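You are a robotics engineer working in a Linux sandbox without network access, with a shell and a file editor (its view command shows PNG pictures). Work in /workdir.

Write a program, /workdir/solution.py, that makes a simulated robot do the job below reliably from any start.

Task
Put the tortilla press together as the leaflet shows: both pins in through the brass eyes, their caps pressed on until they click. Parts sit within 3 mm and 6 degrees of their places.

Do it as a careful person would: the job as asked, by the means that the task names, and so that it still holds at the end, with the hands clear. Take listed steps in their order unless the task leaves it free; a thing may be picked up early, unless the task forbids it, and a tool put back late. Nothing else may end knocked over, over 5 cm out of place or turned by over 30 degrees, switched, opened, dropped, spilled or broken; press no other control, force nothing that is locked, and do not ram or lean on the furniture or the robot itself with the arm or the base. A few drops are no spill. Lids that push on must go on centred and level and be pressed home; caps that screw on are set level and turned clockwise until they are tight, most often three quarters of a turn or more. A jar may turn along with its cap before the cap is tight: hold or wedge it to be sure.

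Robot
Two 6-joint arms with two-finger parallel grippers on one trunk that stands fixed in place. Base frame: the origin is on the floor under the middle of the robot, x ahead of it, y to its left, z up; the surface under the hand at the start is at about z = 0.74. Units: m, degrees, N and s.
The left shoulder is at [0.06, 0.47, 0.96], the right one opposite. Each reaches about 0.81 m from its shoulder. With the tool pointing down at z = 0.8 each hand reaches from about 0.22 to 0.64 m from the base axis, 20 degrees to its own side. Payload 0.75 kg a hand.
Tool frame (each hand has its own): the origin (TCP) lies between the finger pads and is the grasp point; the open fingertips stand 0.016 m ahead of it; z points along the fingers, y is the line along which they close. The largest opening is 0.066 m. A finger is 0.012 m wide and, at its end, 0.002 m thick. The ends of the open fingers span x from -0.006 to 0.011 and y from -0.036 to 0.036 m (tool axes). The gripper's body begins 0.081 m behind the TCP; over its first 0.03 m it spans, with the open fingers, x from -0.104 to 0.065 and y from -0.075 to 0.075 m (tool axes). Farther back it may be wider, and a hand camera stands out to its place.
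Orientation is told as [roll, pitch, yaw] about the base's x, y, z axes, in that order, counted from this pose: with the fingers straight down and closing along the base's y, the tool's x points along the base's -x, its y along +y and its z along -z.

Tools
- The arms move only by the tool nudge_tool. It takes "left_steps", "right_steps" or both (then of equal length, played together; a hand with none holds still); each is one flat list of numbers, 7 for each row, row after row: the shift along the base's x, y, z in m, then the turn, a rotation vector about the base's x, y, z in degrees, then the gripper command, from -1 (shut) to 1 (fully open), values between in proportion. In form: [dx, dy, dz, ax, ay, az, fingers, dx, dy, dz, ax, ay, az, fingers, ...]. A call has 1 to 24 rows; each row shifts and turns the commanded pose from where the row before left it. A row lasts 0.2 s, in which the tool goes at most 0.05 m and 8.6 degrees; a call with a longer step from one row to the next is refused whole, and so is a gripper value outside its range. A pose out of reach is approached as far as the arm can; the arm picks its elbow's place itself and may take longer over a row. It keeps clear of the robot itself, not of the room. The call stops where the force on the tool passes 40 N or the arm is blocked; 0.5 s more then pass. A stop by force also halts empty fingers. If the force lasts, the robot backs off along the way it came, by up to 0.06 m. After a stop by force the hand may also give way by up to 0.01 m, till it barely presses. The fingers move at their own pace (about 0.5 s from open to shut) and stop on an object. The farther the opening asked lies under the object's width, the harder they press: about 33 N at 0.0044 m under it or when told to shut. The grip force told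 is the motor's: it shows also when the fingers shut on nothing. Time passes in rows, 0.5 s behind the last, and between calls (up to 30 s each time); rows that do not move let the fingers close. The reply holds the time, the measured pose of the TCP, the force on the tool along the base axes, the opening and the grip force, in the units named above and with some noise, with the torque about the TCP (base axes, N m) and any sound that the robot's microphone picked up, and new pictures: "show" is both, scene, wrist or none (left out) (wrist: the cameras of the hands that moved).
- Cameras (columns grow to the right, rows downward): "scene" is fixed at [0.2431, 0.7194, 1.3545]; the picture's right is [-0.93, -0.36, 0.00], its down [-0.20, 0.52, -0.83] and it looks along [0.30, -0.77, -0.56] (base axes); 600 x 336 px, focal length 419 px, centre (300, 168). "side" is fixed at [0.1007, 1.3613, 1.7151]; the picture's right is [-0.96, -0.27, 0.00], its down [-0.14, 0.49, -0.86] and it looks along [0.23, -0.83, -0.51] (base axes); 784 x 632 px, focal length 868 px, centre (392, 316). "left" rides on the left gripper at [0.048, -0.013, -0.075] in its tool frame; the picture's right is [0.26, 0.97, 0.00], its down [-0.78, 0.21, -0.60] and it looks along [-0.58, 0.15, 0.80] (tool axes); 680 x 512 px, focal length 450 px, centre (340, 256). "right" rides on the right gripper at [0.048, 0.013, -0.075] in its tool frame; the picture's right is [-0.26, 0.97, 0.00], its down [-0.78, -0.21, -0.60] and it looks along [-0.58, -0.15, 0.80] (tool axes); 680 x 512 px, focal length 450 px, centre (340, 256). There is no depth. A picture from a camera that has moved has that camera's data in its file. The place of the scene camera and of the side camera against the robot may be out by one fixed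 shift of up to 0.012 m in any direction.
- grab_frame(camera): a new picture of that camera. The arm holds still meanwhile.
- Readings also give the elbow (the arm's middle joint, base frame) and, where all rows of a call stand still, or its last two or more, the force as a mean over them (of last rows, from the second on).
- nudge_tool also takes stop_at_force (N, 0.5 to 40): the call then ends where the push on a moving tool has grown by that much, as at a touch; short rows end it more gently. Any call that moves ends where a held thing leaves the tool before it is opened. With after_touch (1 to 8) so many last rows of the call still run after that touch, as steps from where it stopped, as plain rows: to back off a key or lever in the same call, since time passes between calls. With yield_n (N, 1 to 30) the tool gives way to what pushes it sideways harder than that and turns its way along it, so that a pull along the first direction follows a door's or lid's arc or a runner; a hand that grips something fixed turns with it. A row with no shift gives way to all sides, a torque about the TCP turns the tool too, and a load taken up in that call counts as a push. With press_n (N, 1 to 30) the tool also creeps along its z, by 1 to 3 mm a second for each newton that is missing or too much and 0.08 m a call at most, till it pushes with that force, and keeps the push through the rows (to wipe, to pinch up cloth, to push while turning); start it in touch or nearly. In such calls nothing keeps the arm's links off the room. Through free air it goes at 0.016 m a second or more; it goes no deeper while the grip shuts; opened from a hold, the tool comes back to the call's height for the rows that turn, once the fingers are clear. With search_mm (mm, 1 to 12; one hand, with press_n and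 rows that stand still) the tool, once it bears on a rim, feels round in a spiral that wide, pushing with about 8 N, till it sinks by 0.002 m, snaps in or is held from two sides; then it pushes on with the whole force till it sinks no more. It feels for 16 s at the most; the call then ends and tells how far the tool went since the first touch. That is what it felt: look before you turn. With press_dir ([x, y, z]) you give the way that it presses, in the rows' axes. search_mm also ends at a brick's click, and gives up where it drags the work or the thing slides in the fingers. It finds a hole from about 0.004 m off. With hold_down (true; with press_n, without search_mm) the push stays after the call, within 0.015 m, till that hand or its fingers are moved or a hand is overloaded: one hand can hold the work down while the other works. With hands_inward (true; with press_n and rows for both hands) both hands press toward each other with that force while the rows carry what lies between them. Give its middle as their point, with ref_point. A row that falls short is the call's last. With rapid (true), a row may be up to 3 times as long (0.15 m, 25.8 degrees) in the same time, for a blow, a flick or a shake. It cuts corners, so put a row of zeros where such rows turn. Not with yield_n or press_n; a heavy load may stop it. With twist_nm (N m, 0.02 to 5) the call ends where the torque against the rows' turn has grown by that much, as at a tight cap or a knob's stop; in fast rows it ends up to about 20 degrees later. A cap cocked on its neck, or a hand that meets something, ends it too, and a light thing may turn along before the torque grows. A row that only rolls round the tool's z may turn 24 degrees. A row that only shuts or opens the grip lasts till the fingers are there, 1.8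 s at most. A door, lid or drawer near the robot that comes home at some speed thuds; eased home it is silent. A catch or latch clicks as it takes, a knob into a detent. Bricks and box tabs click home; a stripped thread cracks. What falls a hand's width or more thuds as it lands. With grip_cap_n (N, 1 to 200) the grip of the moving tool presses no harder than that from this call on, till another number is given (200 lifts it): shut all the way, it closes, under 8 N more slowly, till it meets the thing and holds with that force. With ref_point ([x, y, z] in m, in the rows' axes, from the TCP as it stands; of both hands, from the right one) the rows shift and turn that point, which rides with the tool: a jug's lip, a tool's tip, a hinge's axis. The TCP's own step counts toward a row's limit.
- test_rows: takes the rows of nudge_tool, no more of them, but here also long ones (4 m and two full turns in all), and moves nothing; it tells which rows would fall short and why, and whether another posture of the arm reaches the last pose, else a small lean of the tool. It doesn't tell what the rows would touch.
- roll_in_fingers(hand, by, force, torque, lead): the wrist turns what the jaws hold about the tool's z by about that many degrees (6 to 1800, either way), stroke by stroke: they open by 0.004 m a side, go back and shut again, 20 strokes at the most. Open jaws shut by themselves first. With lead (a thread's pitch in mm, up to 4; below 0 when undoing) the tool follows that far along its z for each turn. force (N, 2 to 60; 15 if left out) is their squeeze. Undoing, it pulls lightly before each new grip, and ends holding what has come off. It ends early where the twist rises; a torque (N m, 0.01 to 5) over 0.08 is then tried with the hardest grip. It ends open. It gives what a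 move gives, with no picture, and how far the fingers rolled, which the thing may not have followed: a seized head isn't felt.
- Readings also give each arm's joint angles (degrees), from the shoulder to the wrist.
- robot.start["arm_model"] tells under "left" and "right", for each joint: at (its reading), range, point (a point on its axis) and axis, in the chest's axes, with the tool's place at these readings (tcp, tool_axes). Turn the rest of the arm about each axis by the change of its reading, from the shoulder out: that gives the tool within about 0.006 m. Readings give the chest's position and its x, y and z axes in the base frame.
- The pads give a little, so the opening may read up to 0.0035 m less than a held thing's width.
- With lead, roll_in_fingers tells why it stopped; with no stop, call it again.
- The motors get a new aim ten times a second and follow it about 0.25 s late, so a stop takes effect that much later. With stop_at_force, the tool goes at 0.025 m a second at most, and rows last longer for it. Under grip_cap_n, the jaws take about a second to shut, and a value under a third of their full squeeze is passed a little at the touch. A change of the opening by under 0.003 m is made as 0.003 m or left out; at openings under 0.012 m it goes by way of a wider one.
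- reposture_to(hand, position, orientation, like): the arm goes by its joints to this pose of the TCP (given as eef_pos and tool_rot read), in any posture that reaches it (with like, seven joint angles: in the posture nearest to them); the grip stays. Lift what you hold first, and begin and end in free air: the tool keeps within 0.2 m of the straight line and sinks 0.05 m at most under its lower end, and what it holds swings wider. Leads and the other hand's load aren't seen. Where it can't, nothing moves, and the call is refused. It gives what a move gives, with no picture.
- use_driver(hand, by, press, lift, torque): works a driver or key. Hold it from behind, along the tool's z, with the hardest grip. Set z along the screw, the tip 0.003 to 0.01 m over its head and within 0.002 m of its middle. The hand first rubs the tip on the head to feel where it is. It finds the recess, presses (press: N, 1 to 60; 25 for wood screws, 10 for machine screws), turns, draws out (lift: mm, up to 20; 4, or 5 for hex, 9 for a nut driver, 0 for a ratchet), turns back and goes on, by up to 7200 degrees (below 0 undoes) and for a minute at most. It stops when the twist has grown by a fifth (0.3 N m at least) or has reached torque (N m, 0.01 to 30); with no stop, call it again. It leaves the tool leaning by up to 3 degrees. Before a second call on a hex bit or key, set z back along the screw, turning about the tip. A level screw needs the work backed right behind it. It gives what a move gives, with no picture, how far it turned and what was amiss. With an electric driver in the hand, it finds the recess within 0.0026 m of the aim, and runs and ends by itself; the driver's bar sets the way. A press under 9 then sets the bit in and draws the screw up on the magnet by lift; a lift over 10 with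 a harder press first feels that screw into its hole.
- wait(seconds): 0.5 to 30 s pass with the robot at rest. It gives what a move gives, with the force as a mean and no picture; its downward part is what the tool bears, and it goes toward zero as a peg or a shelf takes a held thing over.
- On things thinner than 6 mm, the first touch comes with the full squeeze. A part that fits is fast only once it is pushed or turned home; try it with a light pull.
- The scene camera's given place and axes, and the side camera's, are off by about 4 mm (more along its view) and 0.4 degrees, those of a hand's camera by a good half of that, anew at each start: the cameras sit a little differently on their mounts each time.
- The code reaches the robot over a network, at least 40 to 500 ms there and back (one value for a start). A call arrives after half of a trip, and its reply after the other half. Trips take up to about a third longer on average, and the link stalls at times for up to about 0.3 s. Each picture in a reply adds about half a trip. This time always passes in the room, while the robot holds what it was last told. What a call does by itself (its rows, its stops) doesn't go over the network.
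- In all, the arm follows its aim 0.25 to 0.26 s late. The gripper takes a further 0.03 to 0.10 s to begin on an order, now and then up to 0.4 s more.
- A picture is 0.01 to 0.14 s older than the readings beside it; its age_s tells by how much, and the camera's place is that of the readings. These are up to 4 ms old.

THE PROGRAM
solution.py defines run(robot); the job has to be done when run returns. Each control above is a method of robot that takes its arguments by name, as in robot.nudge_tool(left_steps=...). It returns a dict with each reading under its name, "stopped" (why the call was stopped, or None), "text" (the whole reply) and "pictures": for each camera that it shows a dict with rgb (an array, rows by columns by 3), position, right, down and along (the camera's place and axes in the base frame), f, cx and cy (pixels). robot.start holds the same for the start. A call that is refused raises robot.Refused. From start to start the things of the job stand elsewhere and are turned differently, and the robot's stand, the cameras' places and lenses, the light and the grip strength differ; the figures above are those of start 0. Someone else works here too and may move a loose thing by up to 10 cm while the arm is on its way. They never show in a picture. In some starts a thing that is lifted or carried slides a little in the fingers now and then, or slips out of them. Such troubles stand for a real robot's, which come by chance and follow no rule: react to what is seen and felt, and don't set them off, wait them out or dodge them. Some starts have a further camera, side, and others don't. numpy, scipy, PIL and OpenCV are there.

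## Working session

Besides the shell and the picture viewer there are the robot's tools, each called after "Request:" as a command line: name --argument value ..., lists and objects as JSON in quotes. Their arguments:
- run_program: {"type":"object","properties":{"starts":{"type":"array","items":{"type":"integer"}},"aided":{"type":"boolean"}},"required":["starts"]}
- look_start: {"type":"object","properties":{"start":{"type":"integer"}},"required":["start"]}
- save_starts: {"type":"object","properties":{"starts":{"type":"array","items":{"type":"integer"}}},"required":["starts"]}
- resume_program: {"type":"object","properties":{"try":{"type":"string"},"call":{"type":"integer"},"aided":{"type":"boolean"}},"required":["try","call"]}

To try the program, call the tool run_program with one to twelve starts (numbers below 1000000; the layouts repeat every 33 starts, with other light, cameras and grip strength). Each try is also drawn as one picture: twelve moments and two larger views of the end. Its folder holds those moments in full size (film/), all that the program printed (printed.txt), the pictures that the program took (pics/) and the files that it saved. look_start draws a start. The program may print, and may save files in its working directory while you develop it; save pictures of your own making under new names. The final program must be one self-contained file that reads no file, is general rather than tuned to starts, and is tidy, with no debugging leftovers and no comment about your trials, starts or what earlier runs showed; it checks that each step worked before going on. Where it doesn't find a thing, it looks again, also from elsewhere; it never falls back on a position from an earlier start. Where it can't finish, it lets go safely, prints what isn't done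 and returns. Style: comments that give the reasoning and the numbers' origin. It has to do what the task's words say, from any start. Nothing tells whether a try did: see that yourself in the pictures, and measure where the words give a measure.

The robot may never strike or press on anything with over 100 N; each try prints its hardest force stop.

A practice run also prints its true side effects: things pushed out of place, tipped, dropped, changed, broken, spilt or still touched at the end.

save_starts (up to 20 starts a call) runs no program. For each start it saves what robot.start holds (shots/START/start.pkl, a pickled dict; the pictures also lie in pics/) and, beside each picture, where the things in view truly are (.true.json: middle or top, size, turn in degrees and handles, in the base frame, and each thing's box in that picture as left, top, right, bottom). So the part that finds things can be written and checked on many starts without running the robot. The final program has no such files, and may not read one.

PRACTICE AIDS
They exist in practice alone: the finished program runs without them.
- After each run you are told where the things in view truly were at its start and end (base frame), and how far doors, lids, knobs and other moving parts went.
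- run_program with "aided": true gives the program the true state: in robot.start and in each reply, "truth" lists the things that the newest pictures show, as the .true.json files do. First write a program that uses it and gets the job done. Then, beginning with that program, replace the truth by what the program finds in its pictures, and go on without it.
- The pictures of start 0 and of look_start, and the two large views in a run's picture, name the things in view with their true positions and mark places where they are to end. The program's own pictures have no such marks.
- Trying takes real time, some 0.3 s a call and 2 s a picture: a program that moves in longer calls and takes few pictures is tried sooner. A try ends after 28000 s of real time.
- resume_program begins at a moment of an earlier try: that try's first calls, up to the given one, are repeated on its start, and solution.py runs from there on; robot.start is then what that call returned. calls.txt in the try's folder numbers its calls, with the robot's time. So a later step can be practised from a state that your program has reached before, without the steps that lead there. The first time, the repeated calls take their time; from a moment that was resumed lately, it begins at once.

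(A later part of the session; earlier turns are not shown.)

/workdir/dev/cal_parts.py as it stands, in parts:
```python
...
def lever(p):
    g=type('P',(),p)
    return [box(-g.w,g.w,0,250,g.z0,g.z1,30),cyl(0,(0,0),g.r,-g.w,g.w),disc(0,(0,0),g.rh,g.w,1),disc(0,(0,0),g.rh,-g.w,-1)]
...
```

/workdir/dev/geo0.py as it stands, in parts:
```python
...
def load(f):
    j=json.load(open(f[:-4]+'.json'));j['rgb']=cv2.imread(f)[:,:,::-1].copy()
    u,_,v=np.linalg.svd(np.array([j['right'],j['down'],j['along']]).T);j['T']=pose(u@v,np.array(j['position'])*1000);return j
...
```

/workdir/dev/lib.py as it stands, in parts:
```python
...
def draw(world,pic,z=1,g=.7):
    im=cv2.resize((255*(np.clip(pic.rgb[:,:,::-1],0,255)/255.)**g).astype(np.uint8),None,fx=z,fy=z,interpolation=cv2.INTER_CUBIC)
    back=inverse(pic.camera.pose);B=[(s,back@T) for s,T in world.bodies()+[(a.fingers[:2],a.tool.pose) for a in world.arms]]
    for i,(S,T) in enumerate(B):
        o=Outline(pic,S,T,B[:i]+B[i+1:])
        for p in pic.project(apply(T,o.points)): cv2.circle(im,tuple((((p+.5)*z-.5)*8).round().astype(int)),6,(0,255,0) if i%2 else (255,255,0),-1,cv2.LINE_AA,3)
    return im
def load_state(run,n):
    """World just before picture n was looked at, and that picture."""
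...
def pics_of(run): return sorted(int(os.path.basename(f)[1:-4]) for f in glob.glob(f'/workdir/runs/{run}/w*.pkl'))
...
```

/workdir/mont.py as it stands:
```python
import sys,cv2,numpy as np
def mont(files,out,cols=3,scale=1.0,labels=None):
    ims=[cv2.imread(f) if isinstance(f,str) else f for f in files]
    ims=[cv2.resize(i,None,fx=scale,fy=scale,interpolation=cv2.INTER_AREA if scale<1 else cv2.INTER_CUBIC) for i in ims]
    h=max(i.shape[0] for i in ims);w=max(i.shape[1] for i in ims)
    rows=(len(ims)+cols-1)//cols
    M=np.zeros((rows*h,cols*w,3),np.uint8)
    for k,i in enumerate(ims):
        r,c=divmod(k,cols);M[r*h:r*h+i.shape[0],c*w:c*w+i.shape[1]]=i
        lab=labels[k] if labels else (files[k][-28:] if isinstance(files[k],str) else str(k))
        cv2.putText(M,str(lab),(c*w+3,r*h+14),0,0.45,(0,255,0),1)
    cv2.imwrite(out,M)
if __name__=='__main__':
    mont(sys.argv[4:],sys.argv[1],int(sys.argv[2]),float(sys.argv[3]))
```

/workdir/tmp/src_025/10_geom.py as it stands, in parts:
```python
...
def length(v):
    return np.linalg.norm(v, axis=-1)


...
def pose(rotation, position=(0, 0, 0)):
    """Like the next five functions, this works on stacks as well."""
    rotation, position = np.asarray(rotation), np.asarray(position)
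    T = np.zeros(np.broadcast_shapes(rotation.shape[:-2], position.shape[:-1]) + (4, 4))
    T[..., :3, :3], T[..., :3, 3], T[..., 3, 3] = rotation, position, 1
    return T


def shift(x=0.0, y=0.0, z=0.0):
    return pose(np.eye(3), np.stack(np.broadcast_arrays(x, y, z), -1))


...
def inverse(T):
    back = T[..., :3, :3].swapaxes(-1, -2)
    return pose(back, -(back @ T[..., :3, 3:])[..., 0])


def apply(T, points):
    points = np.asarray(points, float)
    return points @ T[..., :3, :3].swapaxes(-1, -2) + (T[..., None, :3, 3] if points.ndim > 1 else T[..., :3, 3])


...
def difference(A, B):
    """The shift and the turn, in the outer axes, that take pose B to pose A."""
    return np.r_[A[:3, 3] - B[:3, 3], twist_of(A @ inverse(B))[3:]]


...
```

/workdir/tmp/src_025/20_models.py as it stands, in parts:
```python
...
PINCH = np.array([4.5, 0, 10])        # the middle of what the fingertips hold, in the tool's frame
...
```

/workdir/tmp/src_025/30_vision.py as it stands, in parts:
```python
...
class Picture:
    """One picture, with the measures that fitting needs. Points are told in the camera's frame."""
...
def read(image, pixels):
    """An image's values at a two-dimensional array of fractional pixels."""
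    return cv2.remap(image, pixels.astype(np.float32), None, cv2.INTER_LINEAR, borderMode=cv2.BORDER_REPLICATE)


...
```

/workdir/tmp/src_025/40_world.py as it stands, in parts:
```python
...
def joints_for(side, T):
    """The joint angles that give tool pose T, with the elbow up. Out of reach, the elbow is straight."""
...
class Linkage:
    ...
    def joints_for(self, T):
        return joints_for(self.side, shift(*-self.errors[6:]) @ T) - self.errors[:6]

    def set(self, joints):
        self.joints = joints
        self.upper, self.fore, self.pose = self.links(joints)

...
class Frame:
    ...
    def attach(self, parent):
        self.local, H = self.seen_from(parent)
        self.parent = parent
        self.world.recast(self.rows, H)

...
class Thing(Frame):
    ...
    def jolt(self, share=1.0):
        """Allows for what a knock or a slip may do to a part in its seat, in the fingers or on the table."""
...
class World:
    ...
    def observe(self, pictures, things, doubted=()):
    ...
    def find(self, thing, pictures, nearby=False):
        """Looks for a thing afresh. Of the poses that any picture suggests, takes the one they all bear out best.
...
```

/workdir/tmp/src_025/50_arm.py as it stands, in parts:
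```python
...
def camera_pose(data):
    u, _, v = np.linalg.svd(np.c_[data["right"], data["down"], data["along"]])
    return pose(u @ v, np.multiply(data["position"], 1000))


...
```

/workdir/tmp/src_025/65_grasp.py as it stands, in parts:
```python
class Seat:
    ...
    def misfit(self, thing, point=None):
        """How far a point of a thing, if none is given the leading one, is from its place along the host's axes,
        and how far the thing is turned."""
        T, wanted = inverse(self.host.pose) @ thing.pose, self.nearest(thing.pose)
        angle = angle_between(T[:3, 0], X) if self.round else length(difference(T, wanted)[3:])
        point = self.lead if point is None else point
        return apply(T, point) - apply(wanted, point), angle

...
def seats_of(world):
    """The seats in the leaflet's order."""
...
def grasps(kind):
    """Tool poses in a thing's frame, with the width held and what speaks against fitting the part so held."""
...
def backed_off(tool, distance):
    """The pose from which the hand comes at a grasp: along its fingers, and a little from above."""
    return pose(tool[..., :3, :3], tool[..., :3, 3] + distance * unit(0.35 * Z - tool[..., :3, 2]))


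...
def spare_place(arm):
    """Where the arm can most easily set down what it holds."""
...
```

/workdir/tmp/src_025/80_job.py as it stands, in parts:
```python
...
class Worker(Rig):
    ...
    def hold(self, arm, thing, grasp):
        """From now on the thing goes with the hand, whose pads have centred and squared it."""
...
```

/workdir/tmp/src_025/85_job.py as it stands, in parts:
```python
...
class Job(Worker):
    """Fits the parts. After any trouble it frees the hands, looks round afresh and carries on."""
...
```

```bash
cd /workdir/dev && cat > t_rail2.py <<'E'
import pickle,numpy as np,sys
D=pickle.load(open('../tmp/rail_a.pkl','rb'))+pickle.load(open('../tmp/rail_b.pkl','rb'))
ENDS={'lever':(-13,250),'plate':(-178,12)}
def prof(d,bar,k,c):
    key=(bar,k,c)
    if key not in d:
        v=d['ev']*np.exp(-(d['off']/2.5)**2)-bar-k*(1-d['like'])
        s=d['pts']-d['eye'];w=d['w']*(abs(s[:,1])<c*np.linalg.norm(s,axis=1))
        b=((d['pts'][:,1]+310)//10).astype(int);W=np.bincount(b,w,75)
        d[key]=np.bincount(b,w*v,75)/(W+1),W
    return d[key]
ys=np.arange(75)*10-305
S=np.arange(-120,121,10)
def slide(d,true,*par):
    p,W=prof(d,*par);lo,hi=ENDS[d['kind']]
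    s=S+true
    sc=((ys>lo+s[:,None])&(ys<hi+s[:,None]))@p-0.002*abs(S)
    return S[sc.argmax()],sc.max()-sc[12]
if __name__=='__main__':
  for kind in ENDS:
    for par in((.3,.5,.7),(.3,.5,.8),(.3,.5,.87),(.35,0,.8)):
        G=[d for d in D if d['kind']==kind and d['q']>.34]
        g=np.array([slide(d,0,*par)[1] for d in G])
        print(kind,par,len(G),'false gains top',np.sort(g)[::-1][:10].round(1))
        for name,sel in(('seize',lambda d:d['ctx']=='seize'),('own',lambda d:d['own']),('watch',lambda d:d['ctx']=='enter' and not d['own'])):
            H=[d for d in G if sel(d)]
            print('    ',name,len(H),' '.join('%d:%.2f/%.2f'%(t,np.mean([slide(d,t,*par)[1]>.7 for d in H]),np.mean([slide(d,t,*par)[1]>1 for d in H])) for t in(-80,-60,-40,40,60,80)))
E
python3 t_rail2.py; python3 - <<'E'
from t_rail2 import *
for kind in ENDS:
    G=sorted([d for d in D if d['kind']==kind],key=lambda d:-slide(d,0,.3,.5,.8)[1])[:7]
    for d in G:
        p,W=prof(d,.3,.5,.8);i=np.nonzero(W)[0]
        print(kind,d['run'],d['n'],d['ctx'],d['own'],'q%.2f'%d['q'],'%d %.1f'%slide(d,0,.3,.5,.8),'y0',ys[i[0]],' '.join('%d'%round(10*v) for v in p[i[0]:i[-1]+1]))
E
```

```text
lever (0.3, 0.5, 0.7) 544 false gains top [1.  1.  0.8 0.8 0.7 0.7 0.5 0.4 0.4 0.4]
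     seize 118 -80:0.21/0.19 -60:0.19/0.15 -40:0.15/0.13 40:0.48/0.43 60:0.69/0.64 80:0.75/0.73
     own 254 -80:0.09/0.07 -60:0.02/0.02 -40:0.02/0.02 40:0.00/0.00 60:0.12/0.04 80:0.53/0.33
     watch 141 -80:0.97/0.96 -60:0.95/0.89 -40:0.87/0.77 40:0.94/0.72 60:0.98/0.96 80:0.98/0.97
lever (0.3, 0.5, 0.8) 544 false gains top [0.9 0.9 0.8 0.8 0.8 0.7 0.7 0.6 0.5 0.5]
     seize 118 -80:0.36/0.32 -60:0.32/0.28 -40:0.30/0.23 40:0.62/0.56 60:0.78/0.72 80:0.81/0.80
     own 254 -80:0.10/0.08 -60:0.03/0.03 -40:0.03/0.02 40:0.03/0.01 60:0.18/0.09 80:0.65/0.46
     watch 141 -80:0.97/0.96 -60:0.95/0.89 -40:0.88/0.79 40:0.94/0.74 60:0.98/0.96 80:0.98/0.97
lever (0.3, 0.5, 0.87) 544 false gains top [1.3 0.9 0.9 0.9 0.8 0.8 0.7 0.7 0.5 0.5]
     seize 118 -80:0.42/0.40 -60:0.39/0.36 -40:0.38/0.32 40:0.69/0.67 60:0.83/0.79 80:0.86/0.85
     own 254 -80:0.17/0.15 -60:0.08/0.08 -40:0.04/0.03 40:0.07/0.06 60:0.22/0.13 80:0.70/0.50
     watch 141 -80:0.97/0.96 -60:0.95/0.89 -40:0.88/0.79 40:0.94/0.74 60:0.98/0.96 80:0.98/0.97
lever (0.35, 0, 0.8) 544 false gains top [0.8 0.7 0.7 0.6 0.6 0.6 0.5 0.5 0.5 0.4]
     seize 118 -80:0.24/0.19 -60:0.19/0.14 -40:0.14/0.14 40:0.58/0.51 60:0.75/0.69 80:0.79/0.79
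     own 254 -80:0.09/0.06 -60:0.03/0.03 -40:0.03/0.02 40:0.02/0.01 60:0.15/0.07 80:0.63/0.39
     watch 141 -80:0.96/0.88 -60:0.91/0.77 -40:0.71/0.39 40:0.87/0.66 60:0.98/0.94 80:0.98/0.96
plate (0.3, 0.5, 0.7) 625 false gains top [0.8 0.8 0.8 0.5 0.5 0.4 0.4 0.3 0.3 0.2]
     seize 110 -80:0.45/0.32 -60:0.24/0.16 -40:0.16/0.11 40:0.16/0.15 60:0.91/0.65 80:0.96/0.96
     own 266 -80:0.15/0.12 -60:0.02/0.00 -40:0.00/0.00 40:0.21/0.18 60:0.97/0.95 80:0.97/0.97
     watch 161 -80:1.00/1.00 -60:1.00/0.99 -40:0.99/0.92 40:0.97/0.94 60:0.99/0.97 80:0.99/0.99
plate (0.3, 0.5, 0.8) 625 false gains top [1.  1.  1.  0.9 0.9 0.8 0.8 0.8 0.8 0.8]
     seize 110 -80:0.87/0.77 -60:0.66/0.60 -40:0.50/0.42 40:0.22/0.21 60:0.94/0.75 80:0.99/0.98
     own 266 -80:0.26/0.22 -60:0.09/0.06 -40:0.03/0.02 40:0.24/0.24 60:0.97/0.95 80:0.97/0.97
     watch 161 -80:1.00/1.00 -60:1.00/0.99 -40:0.99/0.92 40:0.97/0.94 60:0.99/0.97 80:0.99/0.99
plate (0.3, 0.5, 0.87) 625 false gains top [1.4 1.4 1.3 1.3 1.3 1.2 1.1 1.1 1.1 1.1]
     seize 110 -80:1.00/0.98 -60:0.96/0.94 -40:0.88/0.78 40:0.39/0.33 60:0.98/0.92 80:1.00/1.00
     own 266 -80:0.62/0.53 -60:0.38/0.24 -40:0.14/0.09 40:0.24/0.24 60:0.97/0.95 80:0.97/0.97
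     watch 161 -80:1.00/1.00 -60:1.00/0.99 -40:0.99/0.92 40:0.97/0.94 60:0.99/0.97 80:0.99/0.99
plate (0.35, 0, 0.8) 625 false gains top [1.1 1.  1.  0.9 0.9 0.9 0.9 0.9 0.9 0.8]
     seize 110 -80:0.81/0.73 -60:0.62/0.54 -40:0.40/0.29 40:0.17/0.16 60:0.92/0.54 80:0.99/0.98
     own 266 -80:0.23/0.18 -60:0.08/0.06 -40:0.02/0.02 40:0.24/0.21 60:0.97/0.95 80:0.97/0.97
     watch 161 -80:1.00/1.00 -60:1.00/0.99 -40:0.99/0.79 40:0.96/0.60 60:0.98/0.95 80:1.00/0.97
lever 022_start137 52 pick True q0.30 90 1.5 y0 55 -7 -7 -3 0 1 1 1
lever 022_start137 54 put_down True q0.38 80 0.9 y0 55 -5 -6 0 2 -2
lever 022_start152 22 seize False q0.84 20 0.9 y0 115 6 6 6 6 5 5 5 5 5 4 5 5 5 5 6 4
lever 024_start187 19 seize False q0.89 20 0.8 y0 75 3 5 6 6 6 6 6 6 5 5 6 6 5 5 5 6 6 5 4 4
lever 022_start137 48 seize False q0.51 90 0.8 y0 65 -7 -3 3 3 6
lever 023_start154 396 seize False q0.76 -20 0.8 y0 -25 3 5 4 5 5 5 4 2 1 3 4 5 5 5 5 5 5 5 -1
lever 024_start169 371 seize False q0.85 -20 0.7 y0 -35 -1 2 5 5 6 6 4 4 4 4 5 5 5 6 6 6 6 6 6 5
plate 024_start169 99 seize False q0.05 -120 4.0 y0 -135 -2 -2 -3 -3 -1 0 -6 -7 -7 -7 -7 -6
plate 022_start140 84 seize False q0.06 -60 3.2 y0 -135 -2 -2 1 0 -1 1 1 1 0 -3 -6 -6 -6 -6 -6 -5 -6 -5
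plate 026_start199 81 pick True q0.79 -20 1.0 y0 -195 5 6 6 6 6 6 6 6 6 -1 1 5 6 6
plate 024_start194 78 pick True q0.84 -20 1.0 y0 -195 5 5 6 6 6 5 6 6 6 5 5 6 6 6
plate 024_start173 79 pick True q0.82 -20 1.0 y0 -195 4 6 5 6 6 6 6 6 6 5 5 6 6 6
plate 023_start161 52 pick True q0.80 -20 0.9 y0 -195 4 5 5 6 6 5 5 6 5 5 4 6 6 6 6
plate 023_start153 46 seize False q0.85 20 0.9 y0 -135 6 6 4 6 5 5 5 5 5 6 6 6 5 5 6 5 4
```

```bash
cd /workdir && cat src/50_arm.py && sed -n 1,119p src/40_world.py
```

```text
# -------------------------------------------------------------------------------------- arms

FLEX = spread_of(0.9, 0.2)              # what the joints' zeros leave unexplained of the tool's pose
# How the joints follow their commands, in degrees: what they sag, what they trail when they move, and
# what they give for each N m of load.
SAG = np.array([0, 0.9, 0.6, -0.1, 0.1, 0])
FRICTION = np.array([0.28, 0.62, 0.42, 0.1, 0.1, 0.22])
GIVE = np.array([0.7, 0.22, 0.35, 0.8, 0.42, 2.4])


def camera_pose(data):
    u, _, v = np.linalg.svd(np.c_[data["right"], data["down"], data["along"]])
    return pose(u @ v, np.multiply(data["position"], 1000))


class Arm:
    """One arm: where it is, what it holds, and how far its soft joints rest from their command."""

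    def __init__(self, world, name, reply):
        self.world, self.name = world, name
        self.side = 1 if name == "right" else -1
        self.linkage = Linkage(world, self.side)
        self.tool = Frame(world, self.linkage, shift(), FLEX)
        mount = inverse(self.tool_reading(reply)) @ camera_pose(reply["pictures"][name])
        self.camera = Camera(world, name, self.tool, mount, spread_of(2.5, 0.3))
        self.read(reply)
        self.command, self.lean, self.opening, self.held = self.joints, np.zeros(6), OPEN, None
        # A joint that has just moved rests at its command + sag - friction * its direction.
        self.lag = np.c_[SAG, FRICTION]
        self.lag_covariance = np.tile(np.diag([0.5, 0.08]) ** 2, (6, 1, 1))
        world.arms.append(self)

    def tool_reading(self, reply):
        R = Rotation.from_euler("xyz", reply[self.name + "_tool_rot"], degrees=True).as_matrix()
        return pose(R * (-1, 1, -1), np.multiply(reply[self.name + "_eef_pos"], 1000))

    def read(self, reply):
        self.width = 1000 * reply[self.name + "_gripper_width"]
        self.force = np.array(reply.get(self.name + "_mean force", reply[self.name + "_ft_force"]))
        # The tool's place is told more finely than the joints' angles are.
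        joints = joints_for(self.side, self.tool_reading(reply))
        # What the links give under load changes with the posture.
        kept = np.exp(-length(joints - self.joints) / 60)
        self.tool.local = twist_pose(kept * twist_of(self.tool.local))
        self.world.recast(self.tool.rows, kept * self.tool.own_slopes())
        self.tool.loosen(FLEX * np.sqrt(1 - kept ** 2))
        self.linkage.set(joints)

    @property
    def joints(self):
        return self.linkage.joints

    @property
    def fingers(self):
        return fingers(round(2 * max(self.width, 0)) / 2)

    @property
    def other(self):
        return next(arm for arm in self.world.arms if arm is not self)

    def joints_for(self, T):
        return self.linkage.joints_for(T @ inverse(self.tool.local))

    def line_to(self, goals):
        """Postures along the straight way to a tool pose, or to the first of several that has such a way."""
        for goal in np.reshape(goals, (-1, 4, 4)):
            shares = np.linspace(0, 1, int(length(difference(goal, self.tool.pose)) / 15) + 2)[1:]
            way = self.joints_for(np.array([between(self.tool.pose, goal, share) for share in shares]))
            if np.isfinite(strain(way, -8)).all() and abs(np.diff([self.joints, *way], axis=0)).max() < 40:
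                return way
        raise Trouble(f"the {self.name} arm cannot go straight on")

    def bodies(self):
        return [(self.fingers + PALM, self.tool.pose), (FOREARM, self.linkage.fore), (UPPER_ARM, self.linkage.upper)]

    def see_fingers(self, picture):
        """The fingers' outline tells how the camera sits on the hand."""
        T, H = self.tool.seen_from(self.camera)
        fit = Fit(picture, self.fingers[:2], T, H @ self.world.covariance @ H.T, [])
        if fit.quality > GOOD_FIT:
            self.world.absorb(self.tool, fit)

    def commands_for(self, path, push):
        """Commands that lead the joints along a path and build up the force `push` at the fingertips.

        A joint that need not move keeps its command.
        """
        J = (adjoint(shift(*-PINCH)) @ self.linkage.jacobian())[:3] / RAD / 1000
        leans = np.linspace(self.lean, GIVE * (push @ self.linkage.pose[:3, :3] @ J), len(path) + 1)
        commands, command, at = [], self.command - self.lean, self.joints
        self.heading = np.zeros(6)
        for q, self.lean in zip(path, leans[1:]):
            moving = abs(q - at) > 0.03
            self.heading = np.where(moving, np.sign(q - at), self.heading)
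            command = np.where(moving, q - self.lag[:, 0] + self.lag[:, 1] * self.heading, command)
            at = np.where(moving, q, at)
            commands.append(command + self.lean)
        return commands

    def learn_lag(self, before):
        """One small Kalman filter for each joint's sag and friction, fed after a move through free air."""
        travel = min(length(self.joints - before), 60)
        for j, P in enumerate(self.lag_covariance):
            P += np.diag([0.04 + 0.01 * travel, 0.01 + 0.001 * travel]) ** 2
            if self.heading[j]:
                h = np.array([1, -self.heading[j]])
                gain = P @ h / (h @ P @ h + 0.15 ** 2)
                self.lag[j] += gain * (self.joints[j] - self.command[j] - h @ self.lag[j])
                P -= np.outer(gain, h @ P)


# ------------------------------------------------------------------------------ what is where

def links(side, q):
    """The frames of upper arm, forearm and tool at joint angles q; `side` is 1 for the right arm, else -1."""
    q = np.moveaxis(np.asarray(q, float), -1, 0)
    upper = shift(60, -470 * side, 960) @ turn("z", side * q[0]) @ turn("y", q[1])
    fore = upper @ shift(59.55, 0, 300) @ turn("y", q[2]) @ turn("z", side * q[3])
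    return upper, fore, fore @ shift(z=300) @ turn("y", q[4]) @ turn("z", side * q[5]) @ shift(z=199.7)


def joints_for(side, T):
    """The joint angles that give tool pose T, with the elbow up. Out of reach, the elbow is straight."""
    wrist = T[..., :3, 3] - 199.7 * T[..., :3, 2] - (60, -470 * side, 960)
    reach, upper, crook = length(wrist), np.hypot(59.55, 300), np.arctan2(59.55, 300)
    swing = np.arctan2(wrist[..., 1], wrist[..., 0])
    bend = np.arccos(np.clip((reach ** 2 - upper ** 2 - 300 ** 2) / (600 * upper), -1, 1))
    lean = np.arccos(wrist[..., 2] / reach) - np.arctan2(300 * np.sin(bend), upper + 300 * np.cos(bend))
    R = inverse(turn("z", swing / RAD) @ turn("y", (lean + bend) / RAD)) @ T
    return np.stack([side * swing, lean - crook, bend + crook, side * np.arctan2(R[..., 1, 2], R[..., 0, 2]),
                     np.arccos(np.clip(R[..., 2, 2], -1, 1)), side * np.arctan2(R[..., 2, 1], -R[..., 2, 0])], -1) / RAD


def spread_of(distance, angle):
    return np.repeat([distance, angle], 3).astype(float)


UPPER_ARM = [box(ROBOT, (-25, 25), (-25, 25), (0, 270)), box(ROBOT, (-25, 90), (-45, 45), (250, 330))]
FOREARM = [box(ROBOT, (-22, 22), (-25, 25), (0, 200)), box(ROBOT, (-28, 28), (-55, 55), (190, 320))]


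class Linkage:
    """Where an arm's tool is, going by its joints. Each joint's zero and the arm's foot are a little off."""

    def __init__(self, world, side):
        self.world, self.side = world, side
        self.joints, self.errors = np.zeros(6), np.zeros(9)
        # Together these spreads make the 2 to 6 degrees by which the tool's reading is said to be off.
        self.rows = world.enlist(self, (1.2, 1.0, 1.2, 3.2, 3.0, 3.2, 6, 6, 6))

    def links(self, q):
        return [shift(*self.errors[6:]) @ T for T in links(self.side, q + self.errors[:6])]

    def joints_for(self, T):
        return joints_for(self.side, shift(*-self.errors[6:]) @ T) - self.errors[:6]

    def set(self, joints):
        self.joints = joints
        self.upper, self.fore, self.pose = self.links(joints)

    def jacobian(self):
        """The tool's twist, in its own frame, for a degree of each joint."""
        moved = inverse(self.pose) @ self.links(self.joints + 1e-3 * np.eye(6))[2]
        return np.c_[moved[:, :3, 3], moved[:, (2, 0, 1), (1, 2, 0)] / RAD].T / 1e-3

    def slopes(self):
        J = np.zeros((6, len(self.world.covariance)))
        J[:, self.rows] = np.c_[self.jacobian(), np.r_[self.pose[:3, :3].T, np.zeros((3, 3))]]
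        return J

    def correct(self, step):
        self.errors = self.errors + step
        self.set(self.joints)


class Frame:
    """A pose that is being estimated: `local` in its parent's frame, or in the room's if it has no parent."""

    def __init__(self, world, parent, local, spread):
        self.world, self.parent, self.local = world, parent, local
        self.rows = world.enlist(self, spread)

    @property
    def pose(self):
        return self.parent.pose @ self.local if self.parent else self.local

    def own_slopes(self):
        return np.eye(len(self.world.covariance))[self.rows]

    def slopes(self):
        """How the pose's twist depends on the filter's errors."""
        J = self.own_slopes()
        return J + adjoint(inverse(self.local)) @ self.parent.slopes() if self.parent else J

    def seen_from(self, other):
        """The pose in another frame, with its slopes."""
        if other is None:
            return self.pose, self.slopes()
        T = inverse(other.pose) @ self.pose
        return T, self.slopes() - adjoint(inverse(T)) @ other.slopes()

    def correct(self, step):
        self.local = self.local @ twist_pose(step)

    def loosen(self, spread, frame=np.eye(4)):
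        """Allows for an unseen motion, whose spread is told in a frame within this one."""
        A = adjoint(frame) * spread
        self.world.covariance[self.rows, self.rows] += A @ A.T

    def attach(self, parent):
        self.local, H = self.seen_from(parent)
        self.parent = parent
        self.world.recast(self.rows, H)

    def restart(self, parent, local, spread, frame=np.eye(4)):
        self.parent, self.local = parent, local
        self.world.recast(self.rows, 0)
        self.loosen(spread, frame)


class Camera(Frame):
    def __init__(self, world, name, parent, local, spread):
        super().__init__(world, parent, local, spread)
        self.name, self.grey = name, BOARD_RGB

    def balance(self, picture):
        """Takes the board's colour as this camera sees it: the commonest near-grey before the robot."""
        pixels = picture.project(apply(inverse(self.pose), grid(range(260, 680, 5), range(-450, 450, 5), [BOARD])))
        pixels = pixels[picture.holds(pixels)]
        if len(pixels):
```

```bash
cd /workdir/dev && cat > t_207.py <<'E'
from lib import *
def setup(s,n):
    global w,mounts,S,job
    S=s;run=f'026_start{s}';ns=pics_of(run)
    w0,_=load_state(run,ns[0]);mounts={a.name:a.camera.local for a in w0.arms}
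    w,_=load_state(run,min(k for k in ns if k>=n))
    job=Job.__new__(Job);job.world=w;job.arms=w.arms;job.seats=seats_of(w)
def pic(name):
    f=f'/workdir/runs/025_start{S}/pics/{name}';data=json.load(open(f+'.json'));data['rgb']=cv2.imread(f+'.png')[:,:,::-1]
    a=w.arms[name.endswith('right')];T=camera_pose(data)@inverse(mounts[a.name])
    a.read({a.name+'_gripper_width':.023 if a.held else .048 if a.name=='right' and closing else .066,a.name+'_ft_force':[0,0,0],a.name+'_eef_pos':T[:3,3]/1000,a.name+'_tool_rot':Rotation.from_matrix(T[:3,:3]*(-1,1,-1)).as_euler('xyz',degrees=True)})
    return Picture(a.camera,data)
def show(tag):
    t=w.lever;print(tag,[(x.kind[:3],[(int(100*f.quality),int(f.size)) for f in x.fits]) for x in w.things if x.fits],'bore',t.pose[:3,3],'y',t.pose[:3,1],'up',t.pose[2,:3],'votes',t.votes,'pinch',apply(inverse(t.pose)@w.arms[1].tool.pose,PINCH))
def look(*ns):
    ps=[pic(n) for n in ns]
    if w.arms[1].held: w.lever.jolt(.12)
    t0=time.process_time();w.observe(ps,[w.base,w.plate,w.lever],[w.lever]);show((ns,round(time.process_time()-t0,1)));return ps
for s,n,dx,seq in((207,364,(13,-5),['418_right','424_right','428_right','435_right',('439_right','440_left'),('442_right','443_left')]),
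                   (199,290,(-7,-1),['378_left','383_right','386_right','396_right',('400_right','401_left'),('403_right','404_left'),('412_right','413_left')])):
    setup(s,n);closing=False
    for a in w.arms: a.held=None
    w.lever.attach(None)
    w.base.local=shift(*dx)@w.base.local;w.base.jolt(.5)
    p=pic(seq[0]);w.lever.known=False;w.observe([p],[w.base,w.plate,w.board]);print(w.find(w.lever,[p]));w.lever.votes[1:]=-.6;show('found')
    closing=True;look(seq[1]);look(seq[2]);a=w.arms[1]
    G=inverse(w.lever.pose)@a.tool.pose;G=inverse(w.lever.pose)@backed_off(a.tool.pose,-24)
    tools=grasps('lever')[0];G0=min(tools,key=lambda T:length(difference(T,G)*(1,.01,1,1,1,1)));G0=shift(y=G[1,3]-G0[1,3])@G0
    a.linkage.set(a.joints_for(w.lever.pose@G0));job.hold(a,w.lever,G0)
    look(seq[3])
    for q in seq[4:]: ps=look(*q);print('   misfit',job.seats[4].misfit(w.lever),a.joints)
    try: print(spare_place(a)[:3,3])
    except Trouble as e: print(e)
    cv2.imwrite(f'../tmp/r{s}.png',np.hstack([draw(w,p) for p in ps]))
E
grep -n "fit_bar lever" ../runs/026_start199/trace.txt; OMP_NUM_THREADS=1 python3 t_207.py
```

```text
345: 290    fit_bar lever lever
True
found [('bas', [(83, 125)]), ('pla', [(81, 135)]), ('boa', [(68, 174)]), ('lev', [(62, 182)])] bore [ 273.27 -170.45  764.42] y [ 1.   -0.05  0.  ] up [0.02 0.   1.  ] votes [ 0.  -0.6 -0.6 -0.6] pinch [115.66 189.82 145.72]
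(('424_right',), 0.2) [('bas', [(84, 34)]), ('lev', [(83, 123)])] bore [ 278.78 -143.79  764.38] y [ 1.   -0.07  0.  ] up [0.01 0.   1.  ] votes [ 0.  -0.6 -0.6 -0.6] pinch [ 26.76 193.06  49.72]
(('428_right',), 0.2) [('bas', [(77, 37)]), ('pla', [(75, 13)]), ('lev', [(84, 193)])] bore [ 279.93 -143.48  765.12] y [ 1.   -0.07 -0.  ] up [ 0.02 -0.    1.  ] votes [ 0.  -0.6 -0.6 -0.6] pinch [ -0.23 183.5   20.93]
(('435_right',), 0.2) [('bas', [(83, 46)]), ('pla', [(69, 20)]), ('lev', [(82, 189)])] bore [ 280.52 -146.    812.16] y [ 1.   -0.08 -0.01] up [-0.   -0.01  1.  ] votes [ 0.  -0.6 -0.6 -0.6] pinch [ -0.14 176.18  -3.88]
(('439_right', '440_left'), 0.5) [('bas', [(73, 35), (63, 287)]), ('pla', [(87, 95), (68, 139)]), ('lev', [(84, 146), (52, 22)])] bore [644.19   9.41 896.68] y [-1.   -0.02 -0.05] up [ 0.01 -0.05  1.  ] votes [ 0.  -0.6 -0.6 -0.6] pinch [ -0.35 174.03  -3.37]
   misfit (array([ -0.57, 290.81,  48.1 ]), np.float64(178.04542813486069)) [  55.23   54.27   38.01  -18.68   74.39 -119.58]
(('442_right', '443_left'), 0.5) [('bas', [(91, 39), (67, 287)]), ('pla', [(84, 134), (66, 140)]), ('lev', [(83, 148), (54, 12)])] bore [652.62   5.75 897.87] y [-1.   -0.01 -0.05] up [ 0.01 -0.05  1.  ] votes [ 0.  -0.6 -0.6 -0.6] pinch [ -0.31 175.1   -3.85]
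   misfit (array([  2.72, 299.29,  49.14]), np.float64(178.08315331500978)) [  54.46   55.49   35.48  -18.38   75.77 -120.35]
[ 669.06 -117.3   766.07]
True
found [('bas', [(53, 119)]), ('pla', [(57, 50)]), ('boa', [(78, 145)]), ('lev', [(90, 98)])] bore [ 383.39 -142.71  765.08] y [ 1.   -0.02 -0.  ] up [-0. -0.  1.] votes [ 0.  -0.6 -0.6 -0.6] pinch [-150.02   65.56  125.54]
(('383_right',), 0.7) [('bas', [(85, 104)]), ('lev', [(66, 220)])] bore [ 391.02 -121.91  765.45] y [ 1.   -0.02 -0.  ] up [-0.01 -0.    1.  ] votes [ 0.  -0.6 -0.6 -0.6] pinch [20.29 95.08 42.63]
(('386_right',), 0.3) [('bas', [(74, 128)]), ('lev', [(88, 209)])] bore [ 391.42 -121.9   765.53] y [ 1.   -0.02 -0.  ] up [-0.01 -0.    1.  ] votes [ 0.  -0.6 -0.6 -0.6] pinch [ -0.83 113.27  20.15]
(('396_right',), 0.2) [('bas', [(47, 47)]), ('pla', [(54, 17)]), ('lev', [(78, 190)])] bore [ 374.14 -108.15  805.23] y [ 1.    0.01 -0.01] up [-0.   -0.01  1.  ] votes [ 0.  -0.6 -0.6 -0.6] pinch [  0.06 117.74  -4.17]
(('400_right', '401_left'), 0.8) [('bas', [(75, 177), (46, 12)]), ('pla', [(81, 116), (73, 113)]), ('lev', [(88, 131), (37, 110)])] bore [286.32  14.63 879.44] y [1.   0.03 0.06] up [0.   0.06 1.  ] votes [ 0.   -0.52 -0.6  -0.6 ] pinch [ -0.11 111.94  -4.61]
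   misfit (array([-15.14, -21.32,  35.43]), np.float64(2.8946850608530674)) [  60.51   48.23   48.01  -13.12   76.36 -119.69]
(('403_right', '404_left'), 0.5) [('bas', [(63, 87), (69, 225)]), ('pla', [(72, 87), (71, 122)]), ('lev', [(86, 144), (55, 124)])] bore [304.68   1.37 879.31] y [1.   0.02 0.05] up [-0.    0.05  1.  ] votes [ 0.   -0.47 -0.6  -0.4 ] pinch [ -0.19 111.98  -4.95]
   misfit (array([-3.24, -3.2 , 35.05]), np.float64(2.3818336862383886)) [  58.     47.41   49.7   -12.58   74.95 -121.56]
(('412_right', '413_left'), 0.5) [('bas', [(66, 84), (69, 222)]), ('pla', [(87, 72), (74, 122)]), ('lev', [(87, 154), (50, 118)])] bore [300.35   0.98 872.51] y [ 1.   -0.    0.02] up [0.   0.02 1.  ] votes [ 0.   -0.24 -0.6  -0.2 ] pinch [ -0.14 113.46  -4.61]
   misfit (array([-3.27, -7.65, 28.28]), np.float64(0.7891310242443428)) [  57.46   48.69   48.81  -10.63   76.24 -121.65]
[ 381.36 -118.53  766.62]
```

```bash
cd /workdir/dev && python3 - <<'E'
s=open('t_207.py').read()
s=s.replace("print(w.find(w.lever,[p]));w.lever.votes[1:]=-.6;show('found')","""ps=[p]
    if s==207:
        w.lever.fallen=True;ps.append(pic('420_left'));w.observe(ps[1:],[w.base,w.plate,w.board])
    print(w.find(w.lever,ps));show('found')""")
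open('t_207.py','w').write(s)
E
OMP_NUM_THREADS=1 python3 t_207.py | head -11
```

```text
True
found [('bas', [(68, 166)]), ('pla', [(75, 134)]), ('boa', [(69, 154)]), ('lev', [(86, 183), (78, 210)])] bore [ 570.99 -186.56  765.34] y [-1.    0.05 -0.  ] up [-0.01 -0.    1.  ] votes [ 0.  -0.6 -0.6 -0.6] pinch [-114.2   108.45  146.29]
(('424_right',), 0.3) [('bas', [(85, 33)]), ('lev', [(85, 220)])] bore [ 580.11 -165.2   765.72] y [-1.    0.07 -0.  ] up [ 0.01 -0.    1.  ] votes [ 0.  -0.6 -0.6 -0.6] pinch [-25.28 109.24  48.41]
(('428_right',), 0.2) [('bas', [(81, 36)]), ('pla', [(73, 13)]), ('lev', [(78, 129)])] bore [ 580.72 -165.33  765.36] y [-1.    0.07 -0.  ] up [ 0.01 -0.    1.  ] votes [ 0.  -0.6 -0.6 -0.6] pinch [  0.5  117.8   19.98]
(('435_right',), 0.2) [('bas', [(83, 46)]), ('pla', [(74, 21)]), ('lev', [(83, 177)])] bore [ 580.59 -168.98  808.01] y [-1.    0.08  0.01] up [0.04 0.01 1.  ] votes [ 0.  -0.6 -0.6 -0.6] pinch [  0.38 124.61  -2.09]
(('439_right', '440_left'), 0.5) [('bas', [(75, 33), (69, 261)]), ('pla', [(88, 93), (78, 125)]), ('lev', [(79, 140), (53, 69)])] bore [345.85   4.27 879.36] y [1.   0.02 0.06] up [0.   0.06 1.  ] votes [ 0.  -0.4 -0.6 -0.4] pinch [  0.45 124.89  -2.61]
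   misfit (array([-0.5 , -7.75, 36.74]), np.float64(2.252992719244521)) [  55.23   54.27   38.01  -18.68   74.39 -119.58]
(('442_right', '443_left'), 0.5) [('bas', [(91, 38), (69, 267)]), ('pla', [(85, 135), (77, 124)]), ('lev', [(85, 155), (50, 65)])] bore [351.78   1.83 879.38] y [1.   0.01 0.07] up [0.01 0.07 1.  ] votes [ 0.  -0.2 -0.6 -0.2] pinch [  0.24 126.26  -3.69]
   misfit (array([ 1.93, -1.78, 36.61]), np.float64(3.171272345580586)) [  54.46   55.49   35.48  -18.38   75.77 -120.35]
[ 432.   -116.98  764.75]
True
```

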